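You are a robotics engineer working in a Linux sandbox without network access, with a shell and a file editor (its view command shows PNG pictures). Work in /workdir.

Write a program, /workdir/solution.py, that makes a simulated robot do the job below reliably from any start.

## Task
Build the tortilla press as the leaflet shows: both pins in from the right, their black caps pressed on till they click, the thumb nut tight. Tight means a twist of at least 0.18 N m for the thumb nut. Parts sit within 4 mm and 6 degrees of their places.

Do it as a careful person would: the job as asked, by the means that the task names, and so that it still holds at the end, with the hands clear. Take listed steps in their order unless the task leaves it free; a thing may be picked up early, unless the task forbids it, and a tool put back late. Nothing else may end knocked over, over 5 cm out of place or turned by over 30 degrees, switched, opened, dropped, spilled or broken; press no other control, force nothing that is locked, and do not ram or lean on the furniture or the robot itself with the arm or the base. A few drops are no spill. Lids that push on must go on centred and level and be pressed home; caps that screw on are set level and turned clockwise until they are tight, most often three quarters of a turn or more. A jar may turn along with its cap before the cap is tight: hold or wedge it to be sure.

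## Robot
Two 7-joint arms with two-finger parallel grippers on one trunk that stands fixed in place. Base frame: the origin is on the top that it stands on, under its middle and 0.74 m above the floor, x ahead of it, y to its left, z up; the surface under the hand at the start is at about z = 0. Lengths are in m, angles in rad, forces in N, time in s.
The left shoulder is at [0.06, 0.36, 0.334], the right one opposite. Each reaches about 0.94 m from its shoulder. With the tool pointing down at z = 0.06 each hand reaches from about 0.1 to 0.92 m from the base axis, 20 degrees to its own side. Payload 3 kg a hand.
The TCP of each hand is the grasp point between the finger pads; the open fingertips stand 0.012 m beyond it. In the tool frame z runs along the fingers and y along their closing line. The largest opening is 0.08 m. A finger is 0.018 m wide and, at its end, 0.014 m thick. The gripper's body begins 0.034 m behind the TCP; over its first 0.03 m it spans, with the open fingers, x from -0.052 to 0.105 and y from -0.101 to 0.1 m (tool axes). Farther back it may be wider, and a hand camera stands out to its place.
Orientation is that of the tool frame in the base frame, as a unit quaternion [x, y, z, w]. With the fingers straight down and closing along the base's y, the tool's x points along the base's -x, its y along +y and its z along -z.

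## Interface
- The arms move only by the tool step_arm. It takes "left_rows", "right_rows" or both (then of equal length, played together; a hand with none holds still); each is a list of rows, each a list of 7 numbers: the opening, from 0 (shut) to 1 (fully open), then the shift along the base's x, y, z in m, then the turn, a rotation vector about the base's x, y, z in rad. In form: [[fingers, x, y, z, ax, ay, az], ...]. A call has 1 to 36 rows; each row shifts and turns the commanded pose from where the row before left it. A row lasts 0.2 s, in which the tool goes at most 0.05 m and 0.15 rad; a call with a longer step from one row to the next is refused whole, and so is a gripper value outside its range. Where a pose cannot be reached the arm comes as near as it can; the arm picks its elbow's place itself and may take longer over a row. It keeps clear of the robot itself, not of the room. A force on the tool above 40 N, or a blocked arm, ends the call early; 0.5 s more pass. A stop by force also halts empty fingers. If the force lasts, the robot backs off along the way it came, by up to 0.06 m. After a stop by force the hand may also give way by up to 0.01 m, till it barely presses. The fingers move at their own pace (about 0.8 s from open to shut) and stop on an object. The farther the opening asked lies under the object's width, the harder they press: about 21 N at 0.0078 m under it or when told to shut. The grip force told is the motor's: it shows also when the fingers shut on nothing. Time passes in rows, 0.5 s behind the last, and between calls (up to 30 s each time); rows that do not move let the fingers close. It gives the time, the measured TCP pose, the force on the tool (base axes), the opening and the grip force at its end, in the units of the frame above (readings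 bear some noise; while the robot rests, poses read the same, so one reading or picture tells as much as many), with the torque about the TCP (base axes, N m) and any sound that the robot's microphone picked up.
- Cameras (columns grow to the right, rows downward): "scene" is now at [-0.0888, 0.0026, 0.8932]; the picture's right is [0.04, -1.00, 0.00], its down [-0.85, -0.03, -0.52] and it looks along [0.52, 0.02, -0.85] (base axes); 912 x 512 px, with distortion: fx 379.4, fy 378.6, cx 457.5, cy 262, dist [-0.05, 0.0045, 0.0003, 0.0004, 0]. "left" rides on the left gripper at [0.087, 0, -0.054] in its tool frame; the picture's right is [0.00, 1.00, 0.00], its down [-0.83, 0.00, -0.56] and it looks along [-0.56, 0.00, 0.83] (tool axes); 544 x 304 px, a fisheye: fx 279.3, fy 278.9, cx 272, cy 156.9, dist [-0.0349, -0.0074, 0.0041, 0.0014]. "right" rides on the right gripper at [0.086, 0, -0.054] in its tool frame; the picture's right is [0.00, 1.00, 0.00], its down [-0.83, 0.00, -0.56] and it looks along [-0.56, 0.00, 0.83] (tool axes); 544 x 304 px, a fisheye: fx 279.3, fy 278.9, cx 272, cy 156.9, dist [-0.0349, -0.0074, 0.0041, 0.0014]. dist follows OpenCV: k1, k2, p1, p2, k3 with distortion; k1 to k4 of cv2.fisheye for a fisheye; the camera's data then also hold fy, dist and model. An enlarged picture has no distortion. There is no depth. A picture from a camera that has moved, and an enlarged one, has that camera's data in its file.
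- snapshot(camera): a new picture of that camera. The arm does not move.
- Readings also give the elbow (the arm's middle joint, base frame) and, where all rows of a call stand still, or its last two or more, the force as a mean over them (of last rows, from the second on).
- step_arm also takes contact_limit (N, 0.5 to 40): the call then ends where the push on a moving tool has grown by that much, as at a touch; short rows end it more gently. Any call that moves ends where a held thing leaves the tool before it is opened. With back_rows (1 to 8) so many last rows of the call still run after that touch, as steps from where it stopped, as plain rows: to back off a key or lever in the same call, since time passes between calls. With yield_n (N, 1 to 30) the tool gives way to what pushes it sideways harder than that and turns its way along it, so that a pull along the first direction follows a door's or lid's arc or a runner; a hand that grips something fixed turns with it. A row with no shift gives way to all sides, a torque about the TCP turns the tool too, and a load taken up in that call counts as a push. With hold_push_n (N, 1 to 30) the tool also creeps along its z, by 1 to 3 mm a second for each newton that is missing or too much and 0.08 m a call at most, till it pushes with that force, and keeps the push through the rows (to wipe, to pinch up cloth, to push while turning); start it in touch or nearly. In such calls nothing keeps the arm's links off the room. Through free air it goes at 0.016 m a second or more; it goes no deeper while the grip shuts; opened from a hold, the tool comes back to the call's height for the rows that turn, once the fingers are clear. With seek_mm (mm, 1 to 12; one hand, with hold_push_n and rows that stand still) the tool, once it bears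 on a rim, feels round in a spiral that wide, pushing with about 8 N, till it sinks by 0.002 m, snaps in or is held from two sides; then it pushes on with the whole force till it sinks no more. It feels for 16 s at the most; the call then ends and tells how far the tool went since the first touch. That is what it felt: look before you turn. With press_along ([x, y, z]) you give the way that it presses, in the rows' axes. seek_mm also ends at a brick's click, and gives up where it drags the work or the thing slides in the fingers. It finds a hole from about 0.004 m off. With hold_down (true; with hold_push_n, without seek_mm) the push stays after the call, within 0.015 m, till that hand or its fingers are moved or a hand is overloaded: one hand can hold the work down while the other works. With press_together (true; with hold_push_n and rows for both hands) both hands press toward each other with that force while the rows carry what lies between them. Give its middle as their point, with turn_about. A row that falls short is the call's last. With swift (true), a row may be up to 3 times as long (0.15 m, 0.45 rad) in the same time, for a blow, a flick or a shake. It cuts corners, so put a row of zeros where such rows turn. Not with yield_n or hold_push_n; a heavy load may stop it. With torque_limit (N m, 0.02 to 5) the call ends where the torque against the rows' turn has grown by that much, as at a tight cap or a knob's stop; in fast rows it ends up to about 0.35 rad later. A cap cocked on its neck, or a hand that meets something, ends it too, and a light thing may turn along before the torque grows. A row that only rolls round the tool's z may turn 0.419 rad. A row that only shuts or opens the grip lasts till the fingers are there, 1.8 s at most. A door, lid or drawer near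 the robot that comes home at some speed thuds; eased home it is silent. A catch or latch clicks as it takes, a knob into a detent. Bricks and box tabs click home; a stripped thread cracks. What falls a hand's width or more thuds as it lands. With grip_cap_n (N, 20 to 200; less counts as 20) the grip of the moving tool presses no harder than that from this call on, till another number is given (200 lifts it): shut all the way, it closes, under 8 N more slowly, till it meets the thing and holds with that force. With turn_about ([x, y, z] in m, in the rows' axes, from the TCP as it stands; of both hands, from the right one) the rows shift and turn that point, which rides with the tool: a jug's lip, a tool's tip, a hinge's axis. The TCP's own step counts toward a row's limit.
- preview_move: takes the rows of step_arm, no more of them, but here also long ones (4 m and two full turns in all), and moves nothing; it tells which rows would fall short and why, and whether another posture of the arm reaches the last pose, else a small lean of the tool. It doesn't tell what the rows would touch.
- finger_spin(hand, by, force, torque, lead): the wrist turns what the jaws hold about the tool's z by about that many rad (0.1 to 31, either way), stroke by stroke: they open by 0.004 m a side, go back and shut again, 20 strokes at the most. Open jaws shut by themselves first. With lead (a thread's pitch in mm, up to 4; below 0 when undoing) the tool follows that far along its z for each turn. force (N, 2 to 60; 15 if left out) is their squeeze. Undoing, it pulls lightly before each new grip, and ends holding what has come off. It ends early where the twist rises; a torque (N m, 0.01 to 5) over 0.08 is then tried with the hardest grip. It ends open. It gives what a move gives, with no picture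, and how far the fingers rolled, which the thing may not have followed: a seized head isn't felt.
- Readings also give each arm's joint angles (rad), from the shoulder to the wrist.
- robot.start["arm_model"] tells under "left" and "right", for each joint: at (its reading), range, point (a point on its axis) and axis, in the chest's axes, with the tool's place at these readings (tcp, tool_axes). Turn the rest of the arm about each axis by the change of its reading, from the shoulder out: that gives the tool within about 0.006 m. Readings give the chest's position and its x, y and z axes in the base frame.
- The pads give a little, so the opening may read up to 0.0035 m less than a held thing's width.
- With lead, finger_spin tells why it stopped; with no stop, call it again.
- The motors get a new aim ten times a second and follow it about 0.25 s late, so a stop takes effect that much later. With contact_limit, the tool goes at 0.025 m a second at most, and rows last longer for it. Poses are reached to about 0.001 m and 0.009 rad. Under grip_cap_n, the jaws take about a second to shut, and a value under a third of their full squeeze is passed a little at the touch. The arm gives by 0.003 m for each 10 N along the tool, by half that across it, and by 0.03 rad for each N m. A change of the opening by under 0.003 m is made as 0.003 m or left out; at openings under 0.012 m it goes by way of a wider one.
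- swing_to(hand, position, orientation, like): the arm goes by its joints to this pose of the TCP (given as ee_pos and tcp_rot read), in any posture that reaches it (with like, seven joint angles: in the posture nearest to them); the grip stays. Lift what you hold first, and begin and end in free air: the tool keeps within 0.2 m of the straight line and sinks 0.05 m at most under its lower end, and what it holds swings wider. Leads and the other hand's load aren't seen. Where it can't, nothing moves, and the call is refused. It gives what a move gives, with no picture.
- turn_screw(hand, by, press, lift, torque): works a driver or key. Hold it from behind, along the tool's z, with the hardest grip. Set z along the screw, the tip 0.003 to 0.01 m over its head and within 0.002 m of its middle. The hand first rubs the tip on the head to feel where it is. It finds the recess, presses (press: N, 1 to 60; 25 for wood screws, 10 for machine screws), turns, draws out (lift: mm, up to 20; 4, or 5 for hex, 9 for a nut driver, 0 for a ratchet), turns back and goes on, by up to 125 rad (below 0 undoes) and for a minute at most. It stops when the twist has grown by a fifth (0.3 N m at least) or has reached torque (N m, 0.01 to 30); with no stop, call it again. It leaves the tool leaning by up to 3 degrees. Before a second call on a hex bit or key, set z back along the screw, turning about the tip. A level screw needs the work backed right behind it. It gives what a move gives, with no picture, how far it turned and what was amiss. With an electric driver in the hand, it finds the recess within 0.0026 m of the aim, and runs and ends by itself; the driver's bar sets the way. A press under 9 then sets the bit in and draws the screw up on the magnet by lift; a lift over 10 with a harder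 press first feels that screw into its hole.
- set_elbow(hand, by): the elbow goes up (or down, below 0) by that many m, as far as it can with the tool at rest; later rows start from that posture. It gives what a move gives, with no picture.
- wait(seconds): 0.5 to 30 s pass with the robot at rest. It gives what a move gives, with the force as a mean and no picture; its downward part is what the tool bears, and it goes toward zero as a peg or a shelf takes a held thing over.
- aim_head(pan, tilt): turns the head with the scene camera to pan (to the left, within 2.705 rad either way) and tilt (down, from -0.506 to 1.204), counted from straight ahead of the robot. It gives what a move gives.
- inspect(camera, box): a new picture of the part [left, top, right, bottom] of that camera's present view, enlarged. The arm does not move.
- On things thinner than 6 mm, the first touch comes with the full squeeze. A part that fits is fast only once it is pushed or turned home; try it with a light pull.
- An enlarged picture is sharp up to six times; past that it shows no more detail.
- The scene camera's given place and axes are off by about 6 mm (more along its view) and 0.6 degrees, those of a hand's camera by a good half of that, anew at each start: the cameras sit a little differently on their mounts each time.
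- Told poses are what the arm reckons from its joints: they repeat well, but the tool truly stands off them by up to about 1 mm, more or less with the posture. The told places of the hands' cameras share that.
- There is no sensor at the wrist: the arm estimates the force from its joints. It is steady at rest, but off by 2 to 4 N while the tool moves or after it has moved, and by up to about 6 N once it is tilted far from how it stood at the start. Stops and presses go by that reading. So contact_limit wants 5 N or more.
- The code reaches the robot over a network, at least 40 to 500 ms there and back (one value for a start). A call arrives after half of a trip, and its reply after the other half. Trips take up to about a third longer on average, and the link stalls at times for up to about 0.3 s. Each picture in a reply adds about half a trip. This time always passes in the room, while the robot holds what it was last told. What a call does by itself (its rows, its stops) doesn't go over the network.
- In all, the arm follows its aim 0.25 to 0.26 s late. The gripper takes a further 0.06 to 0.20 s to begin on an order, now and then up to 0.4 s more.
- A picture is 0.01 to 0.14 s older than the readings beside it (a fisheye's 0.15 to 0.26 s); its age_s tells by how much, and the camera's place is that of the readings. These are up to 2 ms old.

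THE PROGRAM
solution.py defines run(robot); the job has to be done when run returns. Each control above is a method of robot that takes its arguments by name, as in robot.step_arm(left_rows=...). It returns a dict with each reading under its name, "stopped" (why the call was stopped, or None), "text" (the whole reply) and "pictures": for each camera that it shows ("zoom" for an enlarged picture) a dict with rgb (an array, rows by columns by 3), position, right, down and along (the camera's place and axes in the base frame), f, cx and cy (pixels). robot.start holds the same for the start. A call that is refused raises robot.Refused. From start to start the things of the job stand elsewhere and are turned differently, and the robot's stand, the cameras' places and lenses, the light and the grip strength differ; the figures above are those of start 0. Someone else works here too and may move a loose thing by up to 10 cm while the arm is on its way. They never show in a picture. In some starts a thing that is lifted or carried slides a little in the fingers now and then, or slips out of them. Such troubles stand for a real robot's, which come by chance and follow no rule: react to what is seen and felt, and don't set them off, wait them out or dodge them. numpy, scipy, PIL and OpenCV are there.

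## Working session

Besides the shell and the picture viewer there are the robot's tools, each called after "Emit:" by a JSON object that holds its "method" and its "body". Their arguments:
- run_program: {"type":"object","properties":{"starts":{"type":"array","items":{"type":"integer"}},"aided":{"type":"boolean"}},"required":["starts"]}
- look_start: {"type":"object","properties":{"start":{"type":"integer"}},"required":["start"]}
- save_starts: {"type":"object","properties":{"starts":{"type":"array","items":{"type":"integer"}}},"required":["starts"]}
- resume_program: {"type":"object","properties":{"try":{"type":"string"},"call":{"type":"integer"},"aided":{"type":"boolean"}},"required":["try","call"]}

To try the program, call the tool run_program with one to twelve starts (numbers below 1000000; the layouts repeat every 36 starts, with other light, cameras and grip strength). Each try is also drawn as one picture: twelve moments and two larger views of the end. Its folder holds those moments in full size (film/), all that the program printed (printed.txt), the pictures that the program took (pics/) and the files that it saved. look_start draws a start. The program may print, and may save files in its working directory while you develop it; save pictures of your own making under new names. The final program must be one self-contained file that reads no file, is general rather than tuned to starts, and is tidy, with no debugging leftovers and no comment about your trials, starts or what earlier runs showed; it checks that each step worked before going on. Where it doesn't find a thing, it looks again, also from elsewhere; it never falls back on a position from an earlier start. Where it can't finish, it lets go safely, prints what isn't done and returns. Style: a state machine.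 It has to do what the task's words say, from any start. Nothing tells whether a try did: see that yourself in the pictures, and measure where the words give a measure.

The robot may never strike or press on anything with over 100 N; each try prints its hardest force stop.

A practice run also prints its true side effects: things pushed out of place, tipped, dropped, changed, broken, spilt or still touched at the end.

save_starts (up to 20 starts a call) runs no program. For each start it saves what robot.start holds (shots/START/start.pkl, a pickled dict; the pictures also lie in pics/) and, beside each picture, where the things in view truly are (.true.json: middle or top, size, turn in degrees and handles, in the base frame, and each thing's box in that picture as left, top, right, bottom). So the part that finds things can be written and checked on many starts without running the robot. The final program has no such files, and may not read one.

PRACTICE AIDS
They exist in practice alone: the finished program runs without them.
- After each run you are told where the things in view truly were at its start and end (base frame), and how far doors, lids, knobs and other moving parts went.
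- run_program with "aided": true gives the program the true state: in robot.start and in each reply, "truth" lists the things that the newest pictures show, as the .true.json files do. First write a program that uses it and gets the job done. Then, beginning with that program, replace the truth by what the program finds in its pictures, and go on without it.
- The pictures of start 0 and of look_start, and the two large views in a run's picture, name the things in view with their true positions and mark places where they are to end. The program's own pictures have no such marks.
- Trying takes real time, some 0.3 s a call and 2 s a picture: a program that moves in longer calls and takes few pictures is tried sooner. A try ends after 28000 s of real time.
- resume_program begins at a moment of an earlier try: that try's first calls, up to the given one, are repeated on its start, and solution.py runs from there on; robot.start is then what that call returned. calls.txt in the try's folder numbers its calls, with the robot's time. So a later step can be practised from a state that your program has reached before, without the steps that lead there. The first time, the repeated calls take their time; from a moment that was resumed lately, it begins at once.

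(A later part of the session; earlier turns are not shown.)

```bash
cd /workdir && cat src/30_fit.py src/35_world.py src/40_find.py
```

```text
# ---------------------------------------------------------------- fitting models to pictures

def information(shift, rotation):
    """Inverse covariance of a pose from its spreads in position and in angle."""
    return np.diag(1 / np.r_[np.broadcast_to(shift, 3), np.broadcast_to(rotation, 3)] ** 2)


class Estimate:
    """A pose that a fit may adjust, with what was believed about it beforehand."""

    def __init__(self, pose=None, shape=None, shift=1.0, rotation=1.0):
        self.pose = np.eye(4) if pose is None else pose
        self.shape = shape
        self.believe(shift, rotation)

    def believe(self, shift, rotation):
        self.prior, self.info = self.pose, information(shift, rotation)
        return self

    @property
    def position(self):
        return self.pose[:3, 3]

    @property
    def solids(self):
        return self.shape.solids.moved(self.pose)


def told_pose(picture):
    axes = np.array([picture['right'], picture['down'], picture['along']]).T
    return frame(picture['position'], Rotation.from_matrix(axes).as_matrix())


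class View:
    """An enlarged picture. `mount` corrects the camera's seat, `stance` the arm's reckoning;
    `white` is the camera's tone of the press base, `screen` the solids of the robot that may hide things."""

    def __init__(self, picture, camera, stance, screen):
        self.rgb = picture['rgb']
        self.told = told_pose(picture)
        self.f, self.centre = picture['f'], np.array([picture['cx'], picture['cy']]) - 0.5
        self.size = np.array(self.rgb.shape[1::-1])
        self.mount, self.white, self.stance, self.screen = camera.mount, camera.white, stance, screen

    @property
    def pose(self):
        seated = self.told @ self.mount.pose
        return frame(seated[:3, 3] + self.stance.position, self.stance.pose[:3, :3] @ seated[:3, :3])

    @property
    def eye(self):
        return self.pose[:3, 3]

    def project(self, points):
        pose = self.pose
        local = (points - pose[:3, 3]) @ pose[:3, :3]
        return self.f * local[..., :2] / np.maximum(local[..., 2:], 1e-3) + self.centre

    def contains(self, pixels, margin=2):
        return ((pixels > margin) & (pixels < self.size - 1 - margin)).all(-1)

    def rays(self, pixels):
        local = np.c_[(pixels - self.centre) / self.f, np.ones(len(pixels))]
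        return unit(local @ self.pose[:3, :3].T)

    def on_level(self, pixels, height):
        rays = self.rays(pixels)
        return self.eye + rays * ((height - self.eye[2]) / np.minimum(rays[:, 2:], -1e-3))

    def scale(self, point):
        """Pixels per metre at that point."""
        pose = self.pose
        return self.f / max((point - pose[:3, 3]) @ pose[:3, 2], 0.02)

    @lru_cache(maxsize=10)
    def layer(self, blur):
        """The picture, smoothed by that many pixels and lifted off black."""
        return cv2.GaussianBlur(self.rgb.astype(np.float32), (0, 0), blur) + 12


Trace = namedtuple('Trace', 'points normals outer')


def trace(view, body, screen):
    """The edges of a body that the view shows: points in the body's frame, their
    normals in the picture, and which of them lie on the silhouette."""
    eye = view.eye
    local, tangents, outward = body.shape.outline(apply(inverse(body.pose), eye))
    points = apply(body.pose, local)
    pixels = view.project(points)
    keep = np.flatnonzero(view.contains(pixels, 3))
    hiding = Solids.join([body.solids.grown(-0.15 * MM), screen])
    keep = keep[~hiding.hide(points[keep] + 0.4 * MM * unit(eye - points[keep]), eye)]
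    points, pixels, axes = points[keep], pixels[keep], body.pose[:3, :3].T
    along = unit(view.project(points + 0.1 * MM * tangents[keep] @ axes) - pixels)
    normals = along[:, ::-1] * (1, -1)
    side = ((view.project(points + 0.1 * MM * outward[keep] @ axes) - pixels) * normals).sum(1)
    normals[side < 0] *= -1
    return Trace(local[keep], normals, outward[keep].any(1))


def find_edges(view, pixels, normals, reach):
    """Search along each normal for the likeliest edge: its offset in pixels and its strength (0 to 1)."""
    pitch, blur = (1.0, 1.0) if reach <= 14 else (2.0, 2.0)
    n = int(np.ceil(reach / pitch)) + 2
    offsets = np.arange(-n, n + 1) * pitch
    line = pixels[:, None] + offsets[None, :, None] * normals[:, None]
    aside = 2 * pitch * normals[:, None, ::-1] * (1, -1)
    places = np.concatenate([line - aside, line, line + aside]).astype(np.float32)
    profile = cv2.remap(view.layer(blur), places, None, cv2.INTER_LINEAR, borderMode=cv2.BORDER_REPLICATE)
    profile = profile.reshape(3, len(pixels), -1, 3).sum(0) / 3
    change = (profile[:, 2:] - profile[:, :-2]) / profile.mean(1)[:, None] @ TONES
    slope = np.sqrt(np.einsum('ijk,ijk->ij', change, change))
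    before, here, after = slope[:, :-2], slope[:, 1:-1], slope[:, 2:]
    strength = here ** 2 / (here ** 2 + EDGE_CONTRAST ** 2) * ((here >= before) & (here > after))
    merit = strength * here ** 0.25 * np.exp(-0.5 * (offsets[2:-2] / (0.6 * reach)) ** 2)
    best = np.arange(len(pixels)), merit.argmax(1)
    bend = np.minimum(before[best] - 2 * here[best] + after[best], -1e-9)
    fraction = np.clip(0.5 * (before[best] - after[best]) / bend, -0.5, 0.5)
    return offsets[2:-2][best[1]] + pitch * fraction, strength[best]


TONES = np.array([[0.3, 0.5, 0.2], [1.5, -1.5, 0], [0, 1.5, -1.5]], np.float32).T
EDGE_CONTRAST = 0.06
EDGE_SPREAD = 0.5
EDGE_COUNT = 40
Match = namedtuple('Match', 'view body rides', defaults=(False,))


def fit(matches, free, screen, reaches, steps=2):
    """Adjust the `free` estimates until the bodies' edges lie on those in the views.

    `reaches` are the shrinking search distances in metres. A match that `rides` moves with its
    camera. Returns the covariance of the free estimates."""
    slots = {id(e): slice(6 * i, 6 * i + 6) for i, e in enumerate(free)}
    bodies = list({id(m.body): m.body for m in matches}.values())
    hessian = np.eye(6 * len(free))
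    for stage, reach in enumerate(reaches):
        if stage % 2 == 0:
            traces = [trace(m.view, m.body, Solids.join(
                [screen] + ([] if m.rides == 'finger' else [m.view.screen])
                + [b.solids for b in bodies if b is not m.body])) for m in matches]
        for _ in range(steps):
            hessian, gradient = np.zeros((2, 6 * len(free), 6 * len(free)))
            gradient = gradient[0]
            for estimate in free:
                slot = slots[id(estimate)]
                hessian[slot, slot] += estimate.info
                gradient[slot] += estimate.info @ step_between(estimate.pose, estimate.prior)
            for (view, body, rides), edges in zip(matches, traces):
                if len(edges.points) < 4:
                    continue
                camera = view.pose
                axes, eye = camera[:3, :3], camera[:3, 3]
                points = apply(body.pose, edges.points)
                local = (points - eye) @ axes
                flat = local[:, :2] / local[:, 2:]
                scale = view.f / np.median(local[:, 2])
                span = np.clip(reach * scale, 2.0, 60.0)
                offset, strength = find_edges(view, view.f * flat + view.centre, edges.normals, span)
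                weight = strength / (1 + (offset / max(0.3 * span, 0.8)) ** 2) ** 2
                weight *= min(1, EDGE_COUNT / max(weight.sum(), 1)) / max(EDGE_SPREAD, 0.08 * span) ** 2
                pull = view.f / local[:, 2:] * np.c_[edges.normals, -(edges.normals * flat).sum(1)]
                world = pull @ axes.T
                rows = np.zeros((len(points), len(gradient)))
                if id(body) in slots:
                    rows[:, slots[id(body)]] = np.c_[world, cross(points - body.position, world)]
                if id(view.stance) in slots and not rides:
                    rows[:, slots[id(view.stance)]] = -np.c_[world, cross(points - eye, world)]
                if id(view.mount) in slots:
                    rows[:, slots[id(view.mount)]] = -np.c_[pull, cross(local, pull)]
                hessian += rows.T @ (rows * weight[:, None])
                gradient += rows.T @ (weight * offset)
            change = np.linalg.solve(hessian, gradient)
            for estimate in free:
                estimate.pose = nudged(estimate.pose, change[slots[id(estimate)]])
    return np.linalg.inv(hessian)


class Thing(Estimate):
    """Something on the table."""

    def __init__(self, kind, pose):
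        super().__init__(pose, kind.shape)
        self.kind, self.fitted = kind, False

    @property
    def corners(self):
        return apply(self.pose, self.kind.corners)


class World:
    """The room's fixed obstacles and the things on the table."""

    def __init__(self):
        self.room, self.things = Solids(), []

    def solids(self, *ignored):
        return Solids.join([self.room] + [thing.solids for thing in self.things if thing not in ignored])

    def all(self, kind):
        return [thing for thing in self.things if thing.kind is kind]


# ---------------------------------------------------------------- finding things

TONE_SPREAD = np.array([0.1, 0.1, 0.5], np.float32)
DIRECTIONS = 8


def tones(colours):
    """Redness, blueness and brightness of colours, on log scales."""
    logs = np.log(colours)
    return np.stack([logs[..., 0] - logs[..., 1], logs[..., 2] - logs[..., 1], logs.mean(-1)], -1)


def likeness(measured, tone):
    misfit = (measured - np.array(tone, np.float32)) / TONE_SPREAD
    return np.exp(-0.5 * np.einsum('...i,...i', misfit, misfit))


def tones_at(view, points):
    pixels = view.project(points).astype(np.float32)
    colours = cv2.remap(view.layer(2.0), pixels[:, None], None, cv2.INTER_LINEAR, borderMode=cv2.BORDER_REPLICATE)
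    return tones(colours[:, 0])


def in_sight(view, points, screen):
    """Which of the points the view shows."""
    seen = view.contains(view.project(points))
    seen[seen] = ~Solids.join([screen, view.screen]).hide(points[seen], view.eye)
    return seen


def support(thing, views, screen, tolerance=0.6 * MM):
    """How well the views bear out a thing's pose: the share of its edges that are there, the share of its
    body that has its colour, and how many whole views of it that is worth."""
    edges, colours, worth = [], [], 0.0
    core = apply(thing.pose, thing.shape.core)
    for view in views:
        seen = in_sight(view, core, screen)
        traced = trace(view, thing, Solids.join([screen, view.screen]))
        if seen.any() and len(traced.points) >= 8:
            span = max(tolerance * view.scale(thing.position), 1.2)
            offsets, strengths = find_edges(view, view.project(apply(thing.pose, traced.points)),
                                            traced.normals, 2 * span)
            weights = np.where(traced.outer, 1, 0.5)
            found = strengths * np.exp(-0.5 * (offsets / span) ** 2)
            edges.append(seen.mean() * (found @ weights) / weights.sum())
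            colours.append(seen.mean() * likeness(tones_at(view, core[seen]) - view.white, thing.kind.tone).mean())
            worth += seen.mean()
    return sum(edges) / max(worth, 1e-6), sum(colours) / max(worth, 1e-6), worth


class Chart:
    """The views from one standpoint, laid flat on the table like a map."""

    PITCH = 1.25 * MM

    def __init__(self, views, low, high):
        self.eye, self.white, self.screen = views[0].eye, views[0].white, views[0].screen
        self.low, self.size = low, np.ceil((high - low) / self.PITCH).astype(int)
        image = np.full((*self.size[::-1], 3), 60, np.float32)
        shown = np.zeros(self.size[::-1], np.uint8)
        for view in sorted(views, key=lambda v: v.f):
            lens = np.array([[view.f, 0, view.centre[0]], [0, view.f, view.centre[1]], [0, 0, 1]])
            ground = np.array([self.PITCH * X, self.PITCH * Y, np.r_[low, 0] - view.eye]).T
            warp = partial(cv2.warpPerspective, M=lens @ view.pose[:3, :3].T @ ground, dsize=tuple(self.size),
                           flags=cv2.INTER_LINEAR | cv2.WARP_INVERSE_MAP, borderMode=cv2.BORDER_TRANSPARENT)
            warp(view.layer(1.0), dst=image)
            warp(np.ones(view.size[::-1], np.uint8), dst=shown)
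        self.shown = cv2.erode(shown, np.ones((5, 5)), borderValue=0) > 0
        self.tones = (tones(cv2.blur(image, (3, 3))) - self.white).astype(np.float32)
        mixed = cv2.transform(np.log(image), TONES.T)
        across, down = (cv2.Sobel(mixed, -1, *order, scale=0.25) for order in ((1, 0), (0, 1)))
        total = np.ones((1, 3), np.float32)
        xx, xy, yy = (cv2.transform(a * b, total) for a, b in ((across, across), (across, down), (down, down)))
        strength = (xx + yy) / (xx + yy + (2 * EDGE_CONTRAST) ** 2) * self.shown * 255
        direction = np.round(np.arctan2(2 * xy, xx - yy) / (2 * np.pi) * DIRECTIONS).astype(np.int8) % DIRECTIONS
        sharp = [(strength * (direction == k)).astype(np.uint8) for k in range(DIRECTIONS)]
        self.edges = [np.maximum(sharp[k], np.maximum(sharp[k - 1], sharp[(k + 1) % DIRECTIONS]) // 4 * 3)
                      for k in range(DIRECTIONS)]

    def cells(self, points):
        """Where points appear on the chart."""
        flat = self.eye[:2] + (points[..., :2] - self.eye[:2]) * self.eye[2] / (self.eye[2] - points[..., 2:])
        return (flat - self.low) / self.PITCH

    def indices(self, points):
        cells = np.clip(np.round(self.cells(points)), 0, self.size - 1).astype(np.int32)
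        return cells[..., 0] + cells[..., 1] * self.size[0]

    def prepare(self, kind, step):
        """Lay out what the search for that kind looks up: edges by direction, its colour, other colours."""
        spread = np.ones((int(step / self.PITCH) | 1,) * 2, np.uint8)
        colour = (255 * likeness(self.tones, kind.tone) * self.shown).astype(np.uint8)
        self.maps = np.stack([cv2.dilate(e, spread) for e in self.edges] + [colour])
        width = 2 * int(1.3 * kind.shape.solids.halves[0].min() / self.PITCH) + 5
        self.busy = cv2.dilate(np.max(self.edges, 0), np.ones((width, width), np.uint8))

    def probes(self, kind, pose):
        """What a thing in that pose should show: places in the maps, counted from its middle, and weights."""
        local, tangents, outward = kind.shape.outline(apply(inverse(pose), self.eye))
        local, tangents = (a[::max(1, len(a) // 36)] for a in (local, tangents))
        points = apply(pose, local)
        cells = self.cells(points)
        along = self.cells(points + MM * tangents @ pose[:3, :3].T) - cells
        layers = np.round((np.arctan2(along[:, 1], along[:, 0]) / np.pi + 0.5) * DIRECTIONS) % DIRECTIONS
        core = self.cells(apply(pose, kind.shape.core[::2]))
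        offsets = np.round(np.concatenate([cells, core]) - self.cells(pose[:3, 3]))
        layers = np.r_[layers, np.full(len(core), DIRECTIONS)]
        weights = np.r_[np.full(len(cells), 0.7 / len(cells)), np.full(len(core), 0.3 / len(core))] / 255
        places = offsets[:, 0] + (offsets[:, 1] + layers * self.size[1]) * self.size[0]
        return places.astype(np.int32), weights.astype(np.float32)


class Search:
    """Looks for things in a set of views, within a part of the table."""

    def __init__(self, world, views, low, high):
        self.world, self.views, self.low, self.high = world, views, np.array(low), np.array(high)
        standpoints = {}
        for view in views:
            standpoints.setdefault(id(view.stance), []).append(view)
        self.charts = [Chart(group, self.low - 0.15, self.high + 0.15) for group in standpoints.values()]

    def places(self, kind, up, step):
        """Where the middle of such a thing could be, resting on the table or on what is known."""
        xs, ys = (np.arange(a, b, step) for a, b in zip(self.low, self.high))
        grid = np.stack([*np.meshgrid(xs, ys), np.zeros((len(ys), len(xs)))], -1)
        heights = np.zeros(grid.shape[:2], int)
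        for thing in self.world.things:
            if thing.fitted and kind.holds:
                for pose, half in zip(thing.solids.poses, thing.solids.halves):
                    inside = (np.abs((grid - pose[:3, 3]) @ pose[:3, :2]) < half[:2]).all(-1)
                    if pose[2, 2] > 0.99:
                        heights[inside] = np.maximum(heights[inside], round((pose[2, 3] + half[2]) / (2 * MM)))
        width = 2 * int(0.7 * kind.radius / step) + 1
        places = []
        for level in np.unique(heights[heights < 30]):
            near = cv2.dilate((heights == level).astype(np.uint8), np.ones((width, width), np.uint8)) > 0
            places.append(grid[near & (heights <= level)] + kind.resting(up, Z * 2 * MM * level, 0)[:3, 3])
        return np.concatenate(places)

    def guesses(self, kind, rests):
        """Rough poses for such a thing, the likeliest first."""
        step = np.clip(0.055 * kind.radius + 2 * MM, 2.5 * MM, 10 * MM)
        screen = self.world.solids()
        for chart in self.charts:
            chart.prepare(kind, step)
        guesses = []
        for up in rests:
            places = self.places(kind, up, step)
            hints = np.array([np.minimum(c.maps[-1].take(i) * 2.0, c.busy.take(i)) / 255
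                              for c in self.charts for i in [c.indices(places)]])
            keep = hints.max(0) > 0.5 if kind.holds else np.ones(len(places), bool)
            places, hints = places[keep], hints[:, keep]
            tile = np.clip(0.8 * step / np.ptp(kind.corners @ up), 0.05, 0.3) if kind.holds else 0.3
            tiles = np.floor(places[:, :2] / tile) @ (1, 1000)
            for label in np.unique(tiles):
                group = places[tiles == label]
                seen = np.array([c.shown.take(c.indices(group)) for c in self.charts])
                if kind.holds:
                    seen &= [~Solids.join([screen, c.screen]).hide(group, c.eye) for c in self.charts]
                    keep = (hints[:, tiles == label] * seen).sum(0) > 0.5 * np.maximum(seen.sum(0), 1)
                    group, seen = group[keep], seen[:, keep]
                if len(group):
                    guesses += self.try_turns(kind, up, group, seen, step)
        return [pose for _, pose in sorted(guesses, key=lambda guess: -guess[0])]

    def try_turns(self, kind, up, places, seen, step):
        """The best few poses among these places and all turns about the upright."""
        flat = kind.corners - np.outer(kind.corners @ up, up)
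        alike = [t for t in kind.twins[1:] if abs(up @ t[:3, :3] @ up - 1) < 1e-6]
        count = int(np.ceil(2 * np.pi * np.linalg.norm(flat, axis=1).max() / (1.5 * step)))
        yaws = np.arange(count) * 2 * np.pi / count
        yaws = yaws[:1] if kind.turned and up[2] else yaws[yaws < np.pi] if alike or kind is CAP else yaws
        rotations = [kind.resting(up, 0 * Z, yaw)[:3, :3] for yaw in yaws]
        scores = np.zeros((len(yaws), len(places)), np.float32)
        for chart, shown in zip(self.charts, seen):
            if shown.any():
                indices = chart.indices(places[shown])[:, None]
                for row, rotation in zip(scores, rotations):
                    offsets, weights = chart.probes(kind, frame(places.mean(0), rotation))
                    row[shown] += chart.maps.take(indices + offsets, mode='clip') @ weights
        scores /= seen.sum(0) + 0.3
        best, turns = scores.max(0), scores.argmax(0)
        guesses = []
        while len(guesses) < 3 and best.max() > 0.2:
            i = best.argmax()
            guesses.append((best[i], frame(places[i], rotations[turns[i]])))
            best[np.linalg.norm(places[:, :2] - places[i, :2], axis=1) < 3 * step] = 0
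        return guesses

    def settle(self, kind, pose, reach):
        """Fit such a thing from that pose on; gives it with its score."""
        screen = self.world.solids()
        thing = Thing(kind, pose)
        views = choose_views(self.views, thing, screen)
        if kind.holds:
            thing.believe(5 * MM, 12 * DEG * min(1, 25 * MM / kind.radius))
        else:
            thing.believe((0.02, 0.02, 0.2 * MM), (0.02 * DEG, 0.02 * DEG, 5 * DEG))
        fit([Match(view, thing) for view in views], [thing], screen, reach * np.array([1, 0.7, 0.45, 0.3, 0.2]))
        edges, colour, worth = support(thing, views, screen, MM)
        sunk = -min(screen.distances(apply(thing.pose, kind.shape.core)).min(initial=0), 0)
        return edges * min(1, 0.5 + colour) * min(1, 0.6 + 0.25 * worth) * (sunk < MM or not kind.holds), thing


def choose_views(views, thing, screen):
    """From each standpoint the view that shows the most of the thing; for a large one, all that show it."""
    core = apply(thing.pose, thing.shape.core)
    best = {}
    for view in views:
        share = view.contains(view.project(core), 6).mean()
        key = id(view.stance) if thing.kind.radius < 0.07 else id(view)
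        if share > 0.2 and (share, view.f) > best.get(key, (0, 0))[:2]:
            best[key] = share, view.f, view
    return [view for _, _, view in best.values() if in_sight(view, core, screen).mean() > 0.2]
```

```bash
cd /workdir && cat src/50_arm.py src/60_motion.py
```

```text
# ---------------------------------------------------------------- the arm's own geometry

def hand_shape():
    shape = Shape(3.2).box((-20, 20), (-101, 101), (-46, -34)).box((-25, 25), (-103, 103), (-68, -46))
    shape.box((-32, 32), (-101, 101), (-108, -68)).box((-53, -30), (-17, 17), (-82, -44))
    shape.box((-37, 37), (-90, -20), (-147, -108)).box((-7, 7), (40, 104), (-127, -108))
    shape.include(Shape(2).box((-13, 13), (-13, 13), (-13, 13)), (93, 0, -65), turn(-34 * DEG * Y))
    shape.include(Shape(3).box((-32, 32), (-5, 5), (-5, 5)), (56, 0, -84), turn(-22 * DEG * Y))
    return shape.lathe([(46, -175), (46, -108)])


def finger_shape():
    shape = Shape(1.3).box((-9, 9), (0, 15), (3, 12)).box((-9, 9), (0, 18), (-5, 3))
    return shape.box((-10, 10), (4, 22), (-15, -5)).box((-10.5, 10.5), (8, 26), (-34, -15))


HAND, FINGER = hand_shape(), finger_shape()


def finger_poses(width):
    return [frame(Y * width / 2), frame(-Y * width / 2) @ spin(Z, np.pi)]


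def hand_solids(width):
    return Solids.join([HAND.solids] + [FINGER.solids.moved(p) for p in finger_poses(width)])


def rotations(axis, angles):
    """Rotation matrices about one axis for many angles."""
    k = np.array([[0, -axis[2], axis[1]], [axis[2], 0, -axis[0]], [-axis[1], axis[0], 0]])
    return np.eye(3) + np.sin(angles)[:, None, None] * k + (1 - np.cos(angles))[:, None, None] * (k @ k)


class Kinematics:
    """Forward and inverse kinematics of one arm for many postures at once, and its links as balls."""

    def __init__(self, model, chest):
        self.at = np.array(model['at'])
        self.low, self.high = np.array(model['range']).T
        self.points = apply(chest, model['point'])
        self.axes = unit(np.array(model['axis'])) @ chest[:3, :3].T
        axes = Rotation.from_matrix(np.array(model['tool_axes']).T).as_matrix()
        self.tool = chest @ frame(model['tcp'], axes)
        shoulder, upper, elbow, wrist, roll = self.points[[1, 2, 3, 5, 6]]
        bend, flex = self.axes[[3, 5]]
        forearm = self.axes[4] * np.sign(self.axes[4] @ (wrist - elbow))
        down = self.tool[:3, 2]
        knuckle = roll + down * ((wrist - roll) @ down)
        balls = [(1, shoulder + (upper - shoulder) * f, 0.062) for f in (0.35, 0.55, 0.75)]
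        balls += [(2, elbow + bend * s, 0.057) for s in (-0.06, 0, 0.06)]
        balls += [(3, wrist - forearm * d, 0.06) for d in (0.33, 0.28, 0.22)]
        balls += [(4, wrist - forearm * d + flex * s, r) for d, s, r in (
            (0.18, 0.045, 0.052), (0.13, 0.075, 0.038), (0.08, 0.085, 0.038), (0, 0.075, 0.057), (0, 0.04, 0.057))]
        balls += [(5, wrist, 0.055), (5, (wrist + knuckle) / 2, 0.055), (5, knuckle + down * 0.005, 0.057),
                  (5, knuckle - down * 0.035, 0.055)]
        self.links, self.centres, self.radii = (np.array(column) for column in zip(*balls))
        foot = Shape(50).lathe([(75, 0), (75, 400)]).box((-150, 80), (-100, 100), (0, 130))
        self.column = foot.solids.moved(frame(shoulder * (1, 1, 0)))

    def chain(self, postures):
        """For each posture, how each link has moved from where the model describes it."""
        postures = np.atleast_2d(postures)
        moves = np.zeros((len(postures), 7, 4, 4))
        moves[..., 3, 3] = 1
        for j in range(7):
            rotation = rotations(self.axes[j], postures[:, j] - self.at[j])
            moves[:, j, :3, :3], moves[:, j, :3, 3] = rotation, self.points[j] - rotation @ self.points[j]
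            if j:
                moves[:, j] = moves[:, j - 1] @ moves[:, j]
        return moves

    def poses(self, postures):
        return self.chain(postures)[:, 6] @ self.tool

    def balls(self, postures):
        moves = self.chain(postures)[:, self.links]
        return np.einsum('nbij,bj->nbi', moves[..., :3, :3], self.centres) + moves[..., :3, 3]

    def solve(self, goals, seeds, rounds=30, slack=0.08):
        """Postures near the seeds that reach the goals, and which of them do."""
        postures = np.array(np.atleast_2d(seeds), float)
        goals = np.broadcast_to(goals, (len(postures), 4, 4))
        weights = np.array([1, 1, 1, 0.3, 0.3, 0.3])
        for count in range(rounds + 1):
            moves = self.chain(postures)
            poses = moves[:, 6] @ self.tool
            twist = Rotation.from_matrix(goals[:, :3, :3] @ poses[:, :3, :3].transpose(0, 2, 1)).as_rotvec()
            error = np.c_[goals[:, :3, 3] - poses[:, :3, 3], twist] * weights
            reached = np.linalg.norm(error, axis=1) < 0.3 * MM
            if reached.all() or count == rounds:
                return postures, reached
            axes = np.einsum('njab,jb->nja', moves[..., :3, :3], self.axes)
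            points = np.einsum('njab,jb->nja', moves[..., :3, :3], self.points) + moves[..., :3, 3]
            columns = np.concatenate([cross(axes, poses[:, None, :3, 3] - points), axes], 2) * weights
            pinned = (postures <= self.low + slack) | (postures >= self.high - slack)
            for _ in range(2 if pinned.any() else 1):
                gram = columns.transpose(0, 2, 1) @ columns + 2e-4 * np.eye(6)
                change = (columns @ np.linalg.solve(gram, error[..., None]))[..., 0]
                columns = columns * ~(pinned & (change * (postures - (self.low + self.high) / 2) > 0))[..., None]
            change *= np.minimum(1, 0.5 / np.maximum(np.abs(change).max(1, keepdims=True), 1e-9))
            postures = np.clip(postures + change, self.low + slack, self.high - slack)


# ---------------------------------------------------------------- cameras and arms

FULL_OPENING = 0.08
ROOMY = 30 * MM
SETTLE_ROWS = 4


class Trouble(Exception):
    """A step did not work out as meant."""


class Camera:
    """One of the robot's cameras, with the estimate of how it truly sits."""

    def __init__(self, name, picture, carrier, shift, rotation):
        self.name, self.fisheye = name, picture.get('model') == 'fisheye'
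        self.lens = np.array([[picture['f'], 0, picture['cx']], [0, picture['fy'], picture['cy']], [0, 0, 1]])
        self.dist, self.size = np.array(picture['dist']), np.array(picture['rgb'].shape[1::-1])
        self.seat = inverse(carrier) @ told_pose(picture)
        self.mount = Estimate(shift=(shift, shift, 2 * shift), rotation=rotation)
        self.white = np.zeros(3, np.float32)

    def pose(self, carrier):
        return carrier @ self.seat @ self.mount.pose

    def pixels(self, carrier, points):
        local = apply(inverse(self.pose(carrier)), points)
        local[:, 2] = np.maximum(local[:, 2], 0.3 * np.linalg.norm(local, axis=1))
        project = cv2.fisheye.projectPoints if self.fisheye else cv2.projectPoints
        return project(local[:, None], np.zeros(3), np.zeros(3), self.lens, self.dist)[0][:, 0]

    def box(self, carrier, points):
        """The part of the picture that holds the points, or None if they are out of sight."""
        pixels = self.pixels(carrier, points)
        middle = (pixels.min(0) + pixels.max(0)) / 2
        half = np.maximum(np.ptp(pixels, axis=0) / 2, self.size / 14)
        low, high = np.clip([middle - half, middle + half], 0, self.size)
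        return [float(v) for v in (*low, *high)] if min(high - low) > 20 else None


class Arm:
    """One arm: its readings, its motions and the planning of free paths."""

    def __init__(self, cell, name):
        self.cell, self.name = cell, name
        start = cell.readings
        chest = frame(start['chest position'], Rotation.from_matrix(np.array(start['chest axes']).T).as_matrix())
        self.model = Kinematics(start['arm_model'][name], chest)
        self.side = np.sign(self.model.points[0, 1])
        self.camera = Camera(name, start['pictures'][name], self.pose, 2.5 * MM, 0.35 * DEG)
        self.aim, self.opening, self.load = self.pose, FULL_OPENING, None

    def reading(self, key):
        return np.array(self.cell.readings[f'{self.name}_{key}'])

    @property
    def pose(self):
        return frame(self.reading('ee_pos'), Rotation.from_quat(self.reading('tcp_rot')).as_matrix())

    @property
    def posture(self):
        return self.reading('joint angles')

    @property
    def width(self):
        return float(self.reading('gripper_width'))

    @property
    def force(self):
        return self.reading('ft_force')

    @property
    def other(self):
        return next(arm for arm in self.cell.arms if arm is not self)

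    @property
    def solids(self):
        balls = self.model.balls(self.posture)[0]
        links = Solids([frame(b) for b in balls], np.repeat(self.model.radii, 3), np.ones(len(balls)))
        return Solids.join([links, self.model.column, hand_solids(self.width).moved(self.pose)])

    # -------- moving

    def command(self, control, **arguments):
        """Call one of the robot's controls; tells why it stopped early, if it did."""
        try:
            self.cell.readings = reply = getattr(self.cell.robot, control)(**arguments)
        except self.cell.robot.Refused as refusal:
            raise Trouble(f'{control} was refused: {refusal}') from None
        if self.load:
            self.load.thing.pose = self.pose @ self.load.grasp
        return reply['stopped']

    def move(self, goal, pace=30 * MM, settle=0, **options):
        """Go straight to the goal, by at most `pace` a row; tells why it stopped early, if it did."""
        step = step_between(self.aim, goal)
        count = int(np.ceil(max(np.linalg.norm(step[:3]) / pace, np.linalg.norm(step[3:]) / 0.12, 1)))
        steps = [step / count] * count + [np.zeros(6)] * settle
        for first in range(0, len(steps), 36):
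            rows = [[self.opening / FULL_OPENING, *map(float, s)] for s in steps[first:first + 36]]
            stopped = self.command('step_arm', **{f'{self.name}_rows': rows}, **options)
            if stopped:
                self.aim = self.pose
                return stopped
        creeping = {'hold_push_n', 'yield_n'} & set(options)
        self.aim = self.pose if creeping else goal
        return None

    def go(self, goal, pace=30 * MM, settle=0):
        """Go straight to the goal through what should be free air."""
        stopped = self.move(goal, pace, settle)
        if stopped or np.linalg.norm(self.pose[:3, 3] - goal[:3, 3]) > 5 * MM:
            self.aim = self.pose
            raise Trouble(f'the {self.name} hand fell short: {stopped}')

    def grip(self, opening):
        self.opening = float(np.clip(opening, 0, FULL_OPENING))
        return self.move(self.aim)

    def swing(self, posture, pose):
        stopped = self.command('swing_to', hand=self.name, position=pose[:3, 3].tolist(), like=posture.tolist(),
                               orientation=Rotation.from_matrix(pose[:3, :3]).as_quat().tolist())
        self.aim = self.pose if stopped else pose
        if stopped:
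            raise Trouble(f'the {self.name} arm was stopped on its way: {stopped}')

    def travel(self, posture, pose):
        """Take the tool to a pose in a given posture, round whatever is in the way."""
        *stops, _ = self.route(posture)
        for stop in stops:
            self.swing(stop, self.model.poses(stop)[0])
        self.swing(posture, pose)

    # -------- planning

    def obstacles(self, *ignored):
        held = [self.load.thing] if self.load else []
        return Solids.join([self.cell.world.solids(*ignored, *held), self.other.solids])

    def link_gaps(self, postures, solids):
        balls = self.model.balls(postures)
        distances = solids.distances(balls.reshape(-1, 3)).min(0).reshape(balls.shape[:2])
        return (distances - self.model.radii).min(1)

    def hand_gaps(self, poses, solids, width, reach=ROOMY):
        """The room left round the hand's body, and round its fingers."""
        solids = Solids.join([solids, self.model.column])
        fingers = [FINGER.cloud.gaps(poses @ finger, solids, reach) for finger in finger_poses(width)]
        return HAND.cloud.gaps(poses, solids, reach), np.minimum(*fingers)

    def gaps(self, postures, solids):
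        """The room left round the whole arm and its load."""
        poses = self.model.poses(postures)
        gaps = [self.link_gaps(postures, solids), *self.hand_gaps(poses, solids, self.width)]
        if self.load:
            gaps.append(self.load.thing.shape.cloud.gaps(poses @ self.load.grasp, solids, ROOMY))
        return np.min(gaps, 0)

    def strain(self, postures, solids):
        """How awkward postures are; infinite where a link comes too near to something."""
        model = self.model
        slack = np.minimum(postures - model.low, model.high - postures)
        cramped = (np.maximum(0.4 - slack, 0) ** 2).sum(1) * 10
        stretched = np.maximum(0.9 - postures[:, 3], 0) * 3
        gaps = self.link_gaps(postures, solids)
        costs = cramped + stretched + 0.2 * postures[:, 2] ** 2 + np.maximum(1 - gaps / (1.5 * ROOMY), 0) * 2
        return np.where(gaps > 12 * MM, costs + 0.05 * np.abs(postures - self.posture).sum(1), np.inf)

    def postures(self, poses, solids):
        """The least awkward posture for each pose, and its strain."""
        model = self.model
        reach = poses[:, :3, 3] - 0.2 * poses[:, :3, 2] - model.points[0]
        heading = np.arctan2(reach[:, 1], reach[:, 0])
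        seeds = np.tile([0, 0.2, 0, 2.0, 0, 1.0, 0], (len(poses), 4, 1))
        seeds[..., 2] = 0, 0, 0.8, -0.8
        seeds[..., 0] = heading[:, None] * model.axes[0, 2] - 0.8 * seeds[..., 2]
        seeds, goals = seeds.reshape(-1, 7), np.repeat(poses, 4, 0)
        seeds[:, 6] = (model.low[6] + model.high[6]) / 2
        tools = model.poses(seeds)
        twist = Rotation.from_matrix(tools[:, :3, :3].transpose(0, 2, 1) @ goals[:, :3, :3]).as_quat(canonical=True)
        roll = 2 * np.arctan2(twist[:, 2], twist[:, 3])
        roll[1::4] -= 2 * np.pi * np.sign(roll[1::4])
        seeds[:, 6] += np.clip(roll, -2.6, 2.6) * np.sign(model.axes[6] @ model.tool[:3, 2])
        postures, reached = model.solve(goals, seeds, 20)
        costs = np.where(reached, self.strain(postures, solids), np.inf).reshape(-1, 4)
        return postures.reshape(-1, 4, 7)[np.arange(len(poses)), costs.argmin(1)], costs.min(1)

    def route(self, goal):
        """The postures to swing through on the way to the goal posture."""
        solids = self.obstacles()
        ends = np.array([self.posture, goal])
        end_gaps = self.gaps(ends, solids)
        if self.can_swing(*ends, solids, *end_gaps):
            return [goal]
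        random = np.random.default_rng(len(self.cell.readings['text']))
        blend = np.repeat([0, 0.3, 0.5, 0.7, 1], 4)[:, None]
        seeds = ends[0] * (1 - blend) + ends[1] * blend
        poses = self.model.poses(seeds)
        poses[:, 2, 3] += np.tile([0.05, 0.11, 0.2, 0.32], 5)
        nodes = np.concatenate([ends, self.model.solve(poses, seeds)[0]])
        blocked = set()
        for spread in (0.15, 0.3, 0.5, 0.7):
            gaps = self.gaps(nodes, solids)
            lengths = 0.7 + np.abs(nodes[:, None] - nodes[None]).max(2)
            usable = (gaps > 10 * MM) | (np.arange(len(nodes)) < 2)
            lengths[~usable] = lengths[:, ~usable] = np.inf
            for i, j in blocked:
                lengths[i, j] = lengths[j, i] = np.inf
            free = set()
            for _ in range(60):
                before = dijkstra(lengths, indices=1, return_predecessors=True)[1]
                if before[0] < 0:
                    break
                path = [0]
                while path[-1] != 1:
                    path.append(before[path[-1]])
                for i, j in zip(path, path[1:]):
                    if (i, j) not in free and not self.can_swing(nodes[i], nodes[j], solids, gaps[i], gaps[j]):
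                        blocked.add((i, j))
                        lengths[i, j] = lengths[j, i] = np.inf
                        break
                    free.add((i, j))
                else:
                    return list(nodes[path[1:]])
            more = nodes[random.integers(len(nodes), size=40)] + random.normal(0, spread, (40, 7))
            nodes = np.concatenate([nodes, np.clip(more, self.model.low + 0.2, self.model.high - 0.2)])
        raise Trouble(f'no free way for the {self.name} arm')

    def can_swing(self, start, end, solids, start_gap, end_gap):
        blend = np.linspace(0, 1, 3 + int(np.abs(end - start).max() / 0.025))[:, None]
        postures = start + blend * (end - start)
        track = self.model.poses(postures)[:, :3, 3]
        straight = track[0] + blend * (track[-1] - track[0])
        if np.linalg.norm(track - straight, axis=1).max() > 0.15 or track[:, 2].min() < straight[:, 2].min() - 0.03:
            return False
        needed = np.full(len(blend), 18 * MM)
        for posture, gap in ((start, start_gap), (end, end_gap)):
            needed = np.minimum(needed, min(gap, 0.8 * gap) - 1.5 * MM + 0.04 * np.abs(postures - posture).max(1))
        return all((self.gaps(postures[k::4], solids) >= needed[k::4]).all() for k in (2, 0, 1, 3) if k < len(blend))

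    # -------- looking

    def stand_to_see(self, point, distance, heading=None, slant=25 * DEG, ignored=()):
        """Put the camera at that distance from the point, looking at it along the heading
        (seen from above) and at the slant from upright, as nearly as the room allows."""
        yaws, slants = (g.ravel() for g in np.meshgrid(np.arange(0, 360, 22.5) * DEG, np.array([5, 20, 35, 50]) * DEG))
        sight = turn(-28 * DEG * Y) @ Z
        poses = np.array([frame(point, turn(Z * yaw) @ turn(Y * (np.pi + 28 * DEG - s)))
                          @ frame(-distance * sight - self.camera.seat[:3, 3]) for yaw, s in zip(yaws, slants)])
        solids = self.obstacles()
        postures, costs = self.postures(poses, solids)
        costs += 3 * np.abs(slants - slant)
        if heading is not None:
            costs += 4 * (1 - np.cos(yaws - heading))
        screen = self.obstacles(*ignored)
        around = point + 12 * MM * np.array([X, -X, Y, -Y, Z]) + 5 * MM * Z
        costs += [3 * screen.hide(around, self.camera.pose(pose)[:3, 3]).mean() for pose in poses]
        costs[self.gaps(postures, solids) < 20 * MM] = np.inf
        for best in np.argsort(costs)[:4]:
            if np.isfinite(costs[best]):
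                try:
                    return self.travel(postures[best], poses[best])
                except Trouble as trouble:
                    print('another viewpoint is tried:', trouble)
        raise Trouble(f'the {self.name} camera cannot get a view')

    def look(self, points, stance=None):
        return self.cell.look(self.camera, self.pose, points, stance)


class Cell:
    """The robot, its cameras and what it knows of the table."""

    def __init__(self, robot):
        self.robot, self.readings = robot, robot.start
        self.world = World()
        self.head = Camera('scene', robot.start['pictures']['scene'], np.eye(4), 5 * MM, 0.6 * DEG)
        self.arms = self.left, self.right = Arm(self, 'left'), Arm(self, 'right')

    def look(self, camera, carrier, points, stance=None):
        """An enlarged picture that holds the points, or None if they are out of sight."""
        box = camera.box(carrier, points)
        if box is None:
            return None
        picture = self.robot.inspect(camera=camera.name, box=box)['pictures']['zoom']
        view = View(picture, camera, stance or Estimate(), Solids())
        robot = Solids.join([arm.solids for arm in self.arms])
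        view.screen = robot.pick(robot.distances(view.eye[None])[:, 0] > 12 * MM)
        return view
```

```bash
cd /workdir && cat build.py tr.py mont.py dev/data.py dev/dv.py dev/fake.py exp/e2.py; ls runs v | head -80
```

```text
import glob,sys
src=''.join(open(f).read() for f in sorted(glob.glob('/workdir/src/*.py')))
open('/workdir/dev/sol.py','w').write(src)
if len(sys.argv)>1:
    extra='' if sys.argv[1]=='-' else '\n\n'+open(sys.argv[1]).read()
    open('/workdir/solution.py','w').write(src+extra)
import json,glob,collections
def truth(s):
    out=[]
    for c in ('scene','left','right'):
        for t in json.load(open(f'shots/{s}/pics/000_{c}.true.json'))['things']:
            if not any(o['name']==t['name'] and o['centre']==t['centre'] for o in out): out.append(t)
    return out
if __name__=='__main__':
    D=collections.defaultdict(list)
    for s in range(36):
        for t in truth(s): D[t['name']].append((s,t))
    for n,l in D.items():
        print(n,len(l),set(tuple(t['size']) for s,t in l), set(k for s,t in l for k in t))
    for n in ('press base','press plate','press lever','long pin','short pin'):
        print(n)
        print('; '.join(f"{s}:{t['centre']} {t['yaw']:.0f} {t['tilt']}" for s,t in D[n]))
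import sys,glob
from PIL import Image, ImageDraw
out,cols,size=sys.argv[1],int(sys.argv[2]),int(sys.argv[3]); fs=sys.argv[4:]
g=0.7
ims=[Image.open(f).convert('RGB') for f in fs]
h=max(int(size*i.size[1]/i.size[0]) for i in ims)
im=Image.new('RGB',(cols*size,h*((len(fs)+cols-1)//cols)))
for i,(a,f) in enumerate(zip(ims,fs)):
    a=a.resize((size,int(size*a.size[1]/a.size[0])),Image.LANCZOS).point(lambda v:int(255*(v/255)**g))
    ImageDraw.Draw(a).text((3,3),f.split('/')[-1][:-4],fill='yellow')
    im.paste(a,(size*(i%cols),h*(i//cols)))
im.save(out)
from dv import *
import os
def load(run):
    D=pickle.load(open(f'/workdir/runs/{run}/log.pkl','rb'))
    for l in D['log']: l['pic']['rgb']=cv2.imdecode(l['pic']['rgb'],1)
    return D
def bright(im,g=0.7): return (255*(im/255.)**g).astype(np.uint8)
RUNS={0:'009',3:'009',12:'009',**{s:'010' for s in(1,6,9,18,21,24,26,27,30)}}
from fake import Fake
def views(s):
    """cell, {cam: [views]} of a survey run"""
    D=load(f'{RUNS[s]}_start{s}'); f=Fake(s,False); f.start=D['start']; cell=Cell(f); V=[]; st={}
    cams=dict(scene=cell.head,left=cell.left.camera,right=cell.right.camera)
    for l in D['log']:
        cell.readings=l['st']; key=(l['cam'],l['name'][-1] if l['cam']!='scene' else '')
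        stance=st.setdefault(key,Estimate(None,None,0.5*MM,0.03*DEG) if l['cam']!='scene' else Estimate(None,None,1e-6,1e-6))
        v=View(l['pic'],cams[l['cam']],stance,Solids()); robot=Solids.join([a.solids for a in cell.arms])
        v.screen=robot.pick(robot.distances(v.eye[None])[:,0]>12*MM); v.name=l['name']; v.cam=l['cam']; V.append(v)
    return cell,V,D['start']['truth']
def at(x,y,z,yaw=0): return frame(np.array([x,y,z])*MM,turn(Z*yaw*DEG))
def show(e): return (e.position*1000).round(2),(turn_vector(e.pose[:3,:3])/DEG).round(2)
def calibrated(s):
    from meas import base
    cell,V,T=views(s); bx=530 if s in(0,18) else 480
    d=dict(L=125,W=85,xs=102.3,ys=68,ws=17,xt=-98,yt=23.5,wt=17)
    b=Estimate(at(bx,24,0),base(d),(3*MM,3*MM,0.3*MM),(0.03*DEG,0.03*DEG,1*DEG))
    vs=[v for v in V if 'base' in v.name]+[v for v in V if v.cam=='scene'][4:8:3]
    mounts=[cell.left.camera.mount,cell.right.camera.mount,cell.head.mount]
    fit([Match(v,b) for v in vs],mounts,Solids(),np.array([20,14,10,7,5,3])*MM)
    stances=list({id(v.stance):v.stance for v in vs if v.cam!='scene'}.values())
    fit([Match(v,b) for v in vs],[b]+mounts+stances,Solids(),np.array([3,2,1.5,1,.7])*MM)
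    b=Thing(BASE,b.pose); b.fitted=True; cell.world.things.append(b)
    P=apply(b.pose,np.array([[x,y,32] for x in range(-80,81,20) for y in range(-60,61,20)])*MM)
    for cam in(cell.head,cell.left.camera,cell.right.camera):
        cam.white[:]=np.median(np.concatenate([tones_at(v,P[m]) for v in vs if v.cam==cam.name for m in [in_sight(v,P+Z*MM,Solids())] if m.any()]),0)
    return cell,V,T,b
def ortho(v,T,xs,ys,z,px=0.5):
    a=np.arange(xs[1],xs[0],-px); b=np.arange(ys[1],ys[0],-px); P=np.stack([*np.meshgrid(a,b,indexing='ij'),np.full((len(a),len(b)),z)],-1)
    im=bright(cv2.remap(v.rgb,v.project(apply(T,P*MM)).astype('f'),None,cv2.INTER_CUBIC))
    for k in range(-600,601,20):
        if xs[0]<k<xs[1]: i=int(round((xs[1]-k)/px)); im[i,::5]=(255,255,0); cv2.putText(im,str(k),(2,i),0,.35,(0,0,255))
        if ys[0]<k<ys[1]: i=int(round((ys[1]-k)/px)); im[::5,i]=(255,255,0); cv2.putText(im,str(k),(i,10),0,.35,(0,0,255))
    return im
def best(V,P,cam=None,n=1):
    c=[v for v in V if (cam is None or v.cam==cam) and 'leaf' not in v.name and v.contains(v.project(P),20).all()]
    return sorted(c,key=lambda v:unit(P.mean(0)-v.eye)[2])[:n]
import sys; sys.path.insert(0,'/workdir/dev'); sys.path.insert(0,'/workdir')
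from sol import *
import pickle, time, glob
from PIL import Image, ImageDraw
np.set_printoptions(precision=3,suppress=True,linewidth=160)
def overlay(view,bodies,screen=None,k=1,gamma=0.7,crop=None):
    im=(255*(view.rgb/255.)**gamma).astype(np.uint8)
    im=cv2.resize(im,None,fx=k,fy=k,interpolation=cv2.INTER_CUBIC)
    for b in bodies:
        t=trace(view,b,Solids.join([screen or Solids()]+[o.solids for o in bodies if o is not b]))
        if not len(t.points): continue
        for p,o in zip(view.project(apply(b.pose,t.points)),t.outer):
            cv2.circle(im,tuple(int(v) for v in np.round(((p+.5)*k-.5)*16)),14,(0,255,0) if o else (0,200,255),-1,cv2.LINE_AA,4)
    return im
def sheet(ims,path,cols=4,size=480,names=None):
    h=max(int(size*i.shape[0]/i.shape[1]) for i in ims)
    out=Image.new('RGB',(cols*size,h*((len(ims)+cols-1)//cols)))
    for i,a in enumerate(ims):
        a=Image.fromarray(a).resize((size,int(size*a.shape[0]/a.shape[1])),Image.LANCZOS)
        ImageDraw.Draw(a).text((3,3),str(names[i] if names else i),fill='yellow')
        out.paste(a,(size*(i%cols),h*(i//cols)))
    out.save(path)
from dv import *
class Fake:
    class Refused(Exception): pass
    def __init__(s,n,truth=True):
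        s.start=pickle.load(open(f'/workdir/shots/{n}/start.pkl','rb'))
        import os,tr; d=os.getcwd(); os.chdir('/workdir'); s.start['truth']=tr.truth(n); os.chdir(d); s.st=dict(s.start); s.swings=0
    def swing_to(s,hand,position,orientation,like):
        s.st=dict(s.st,**{hand+'_ee_pos':position,hand+'_tcp_rot':orientation,hand+'_joint angles':like}); s.swings+=1; return s.st
    def inspect(s,camera,box): return dict(pictures=dict(zoom=s.start['pictures'][camera]))
import sys,os,time,pickle
np.set_printoptions(precision=3,suppress=True,linewidth=160)
def patch(c,h,z=(0,0.04)): return np.array([[c[0]+a*h[0],c[1]+b*h[1],k] for a in(-1,1) for b in(-1,1) for k in z])
def run(robot):
    t0=time.time(); c0=time.process_time(); cell=Cell(robot); T=robot.start['truth']; log=[]
    bx,by=(530 if max(t['centre'][0] for t in T if 'long pin' in t['name'])>0.65 else 480),24
    cell.world.room=Shape(100).box((-200,900),(-500,540),(-50,125)).box((bx-400,bx-170),(by-230,by+230),(0,300)).box((-300,1200),(545,700),(0,1500)).box((-300,1200),(-800,-510),(0,300)).box((-130,50),(-50,50),(0,1000)).solids.pick(slice(1,None))
    cell.world.room=Solids.join([cell.world.room,Shape(100).box((280,900),(-500,540),(-50,125)).solids])
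    bx/=1000; by/=1000
    def shot(cam,carrier,P,name):
        box=cam.box(carrier,P)
        if box is None: return
        pic=robot.inspect(camera=cam.name,box=box)['pictures']['zoom']
        pic=dict(pic,rgb=cv2.imencode('.png',pic['rgb'])[1])
        log.append(dict(name=name,cam=cam.name,box=box,pic=pic,st={k:v for k,v in cell.readings.items() if k not in('pictures','arm_model')}))
    def park(a):
        P=frame([0.42,a.side*0.36,0.42],turn(Y*np.pi)); q,c=a.postures(P[None],a.obstacles()); a.travel(q[0],P)
    def sw(posture,pose,a):
        Arm.swing(a,posture,pose); d=a.posture-posture
        if np.abs(d).max()>0.15: print('posture off',a.name,posture,d)
    for a in cell.arms: a.swing=lambda q,p,a=a: sw(q,p,a)
    park(cell.left); park(cell.right)
    for x in (0.24,0.47,0.68):
        for y in (0.32,0.02,-0.28): shot(cell.head,np.eye(4),patch((x,y),(0.13,0.2)),f'tile')
    shot(cell.head,np.eye(4),patch((0.22,0.02),(0.14,0.3),(0,0.2)),'leaflet')
    for a in cell.arms:
        s=a.side
        for k,(P,hd,sl,d) in enumerate((((0.5,0.16*s),0,20,0.42),((0.5,0.2*s),90*s,20,0.45),((0.46,0.12*s),-90*s,20,0.42),((0.42,0.2*s),150*s,20,0.45))):
            try: a.stand_to_see(np.array([P[0],P[1]+by,0.13]),d-0.13,hd*DEG,sl*DEG)
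            except Trouble as e: print(a.name,k,e); continue
            shot(a.camera,a.pose,patch((bx,by),(0.14,0.1),(0.032,)),f'base{k}')
            for x in (0.27,0.46,0.66):
                for y in (0.19,0.39): shot(a.camera,a.pose,patch((x,by+s*y),(0.115,0.115)),f'tile{k}')
            if k==3 or (k==2 and s>0): shot(a.camera,a.pose,patch((0.22,0.02),(0.12,0.22),(0,0.2)),f'leaflet{k}')
        park(a)
    pickle.dump(dict(log=log,start=robot.start),open('log.pkl','wb'))
    print('real',time.time()-t0,'cpu',time.process_time()-c0,len(log))
runs:
002_start1
004_start1
005_start1
006_start0
006_start1
007_start2
007_start4
007_start5
008_start2
008_start4
008_start5
009_start0
009_start12
009_start3
010_start1
010_start18
010_start21
010_start24
010_start26
010_start27
010_start30
010_start6
010_start9

v:
a.png
b.png
c.png
leaf0.png
leaf1.png
leaf2.png
m0.png
m12.png
m18.png
m24.png
m6.png
```

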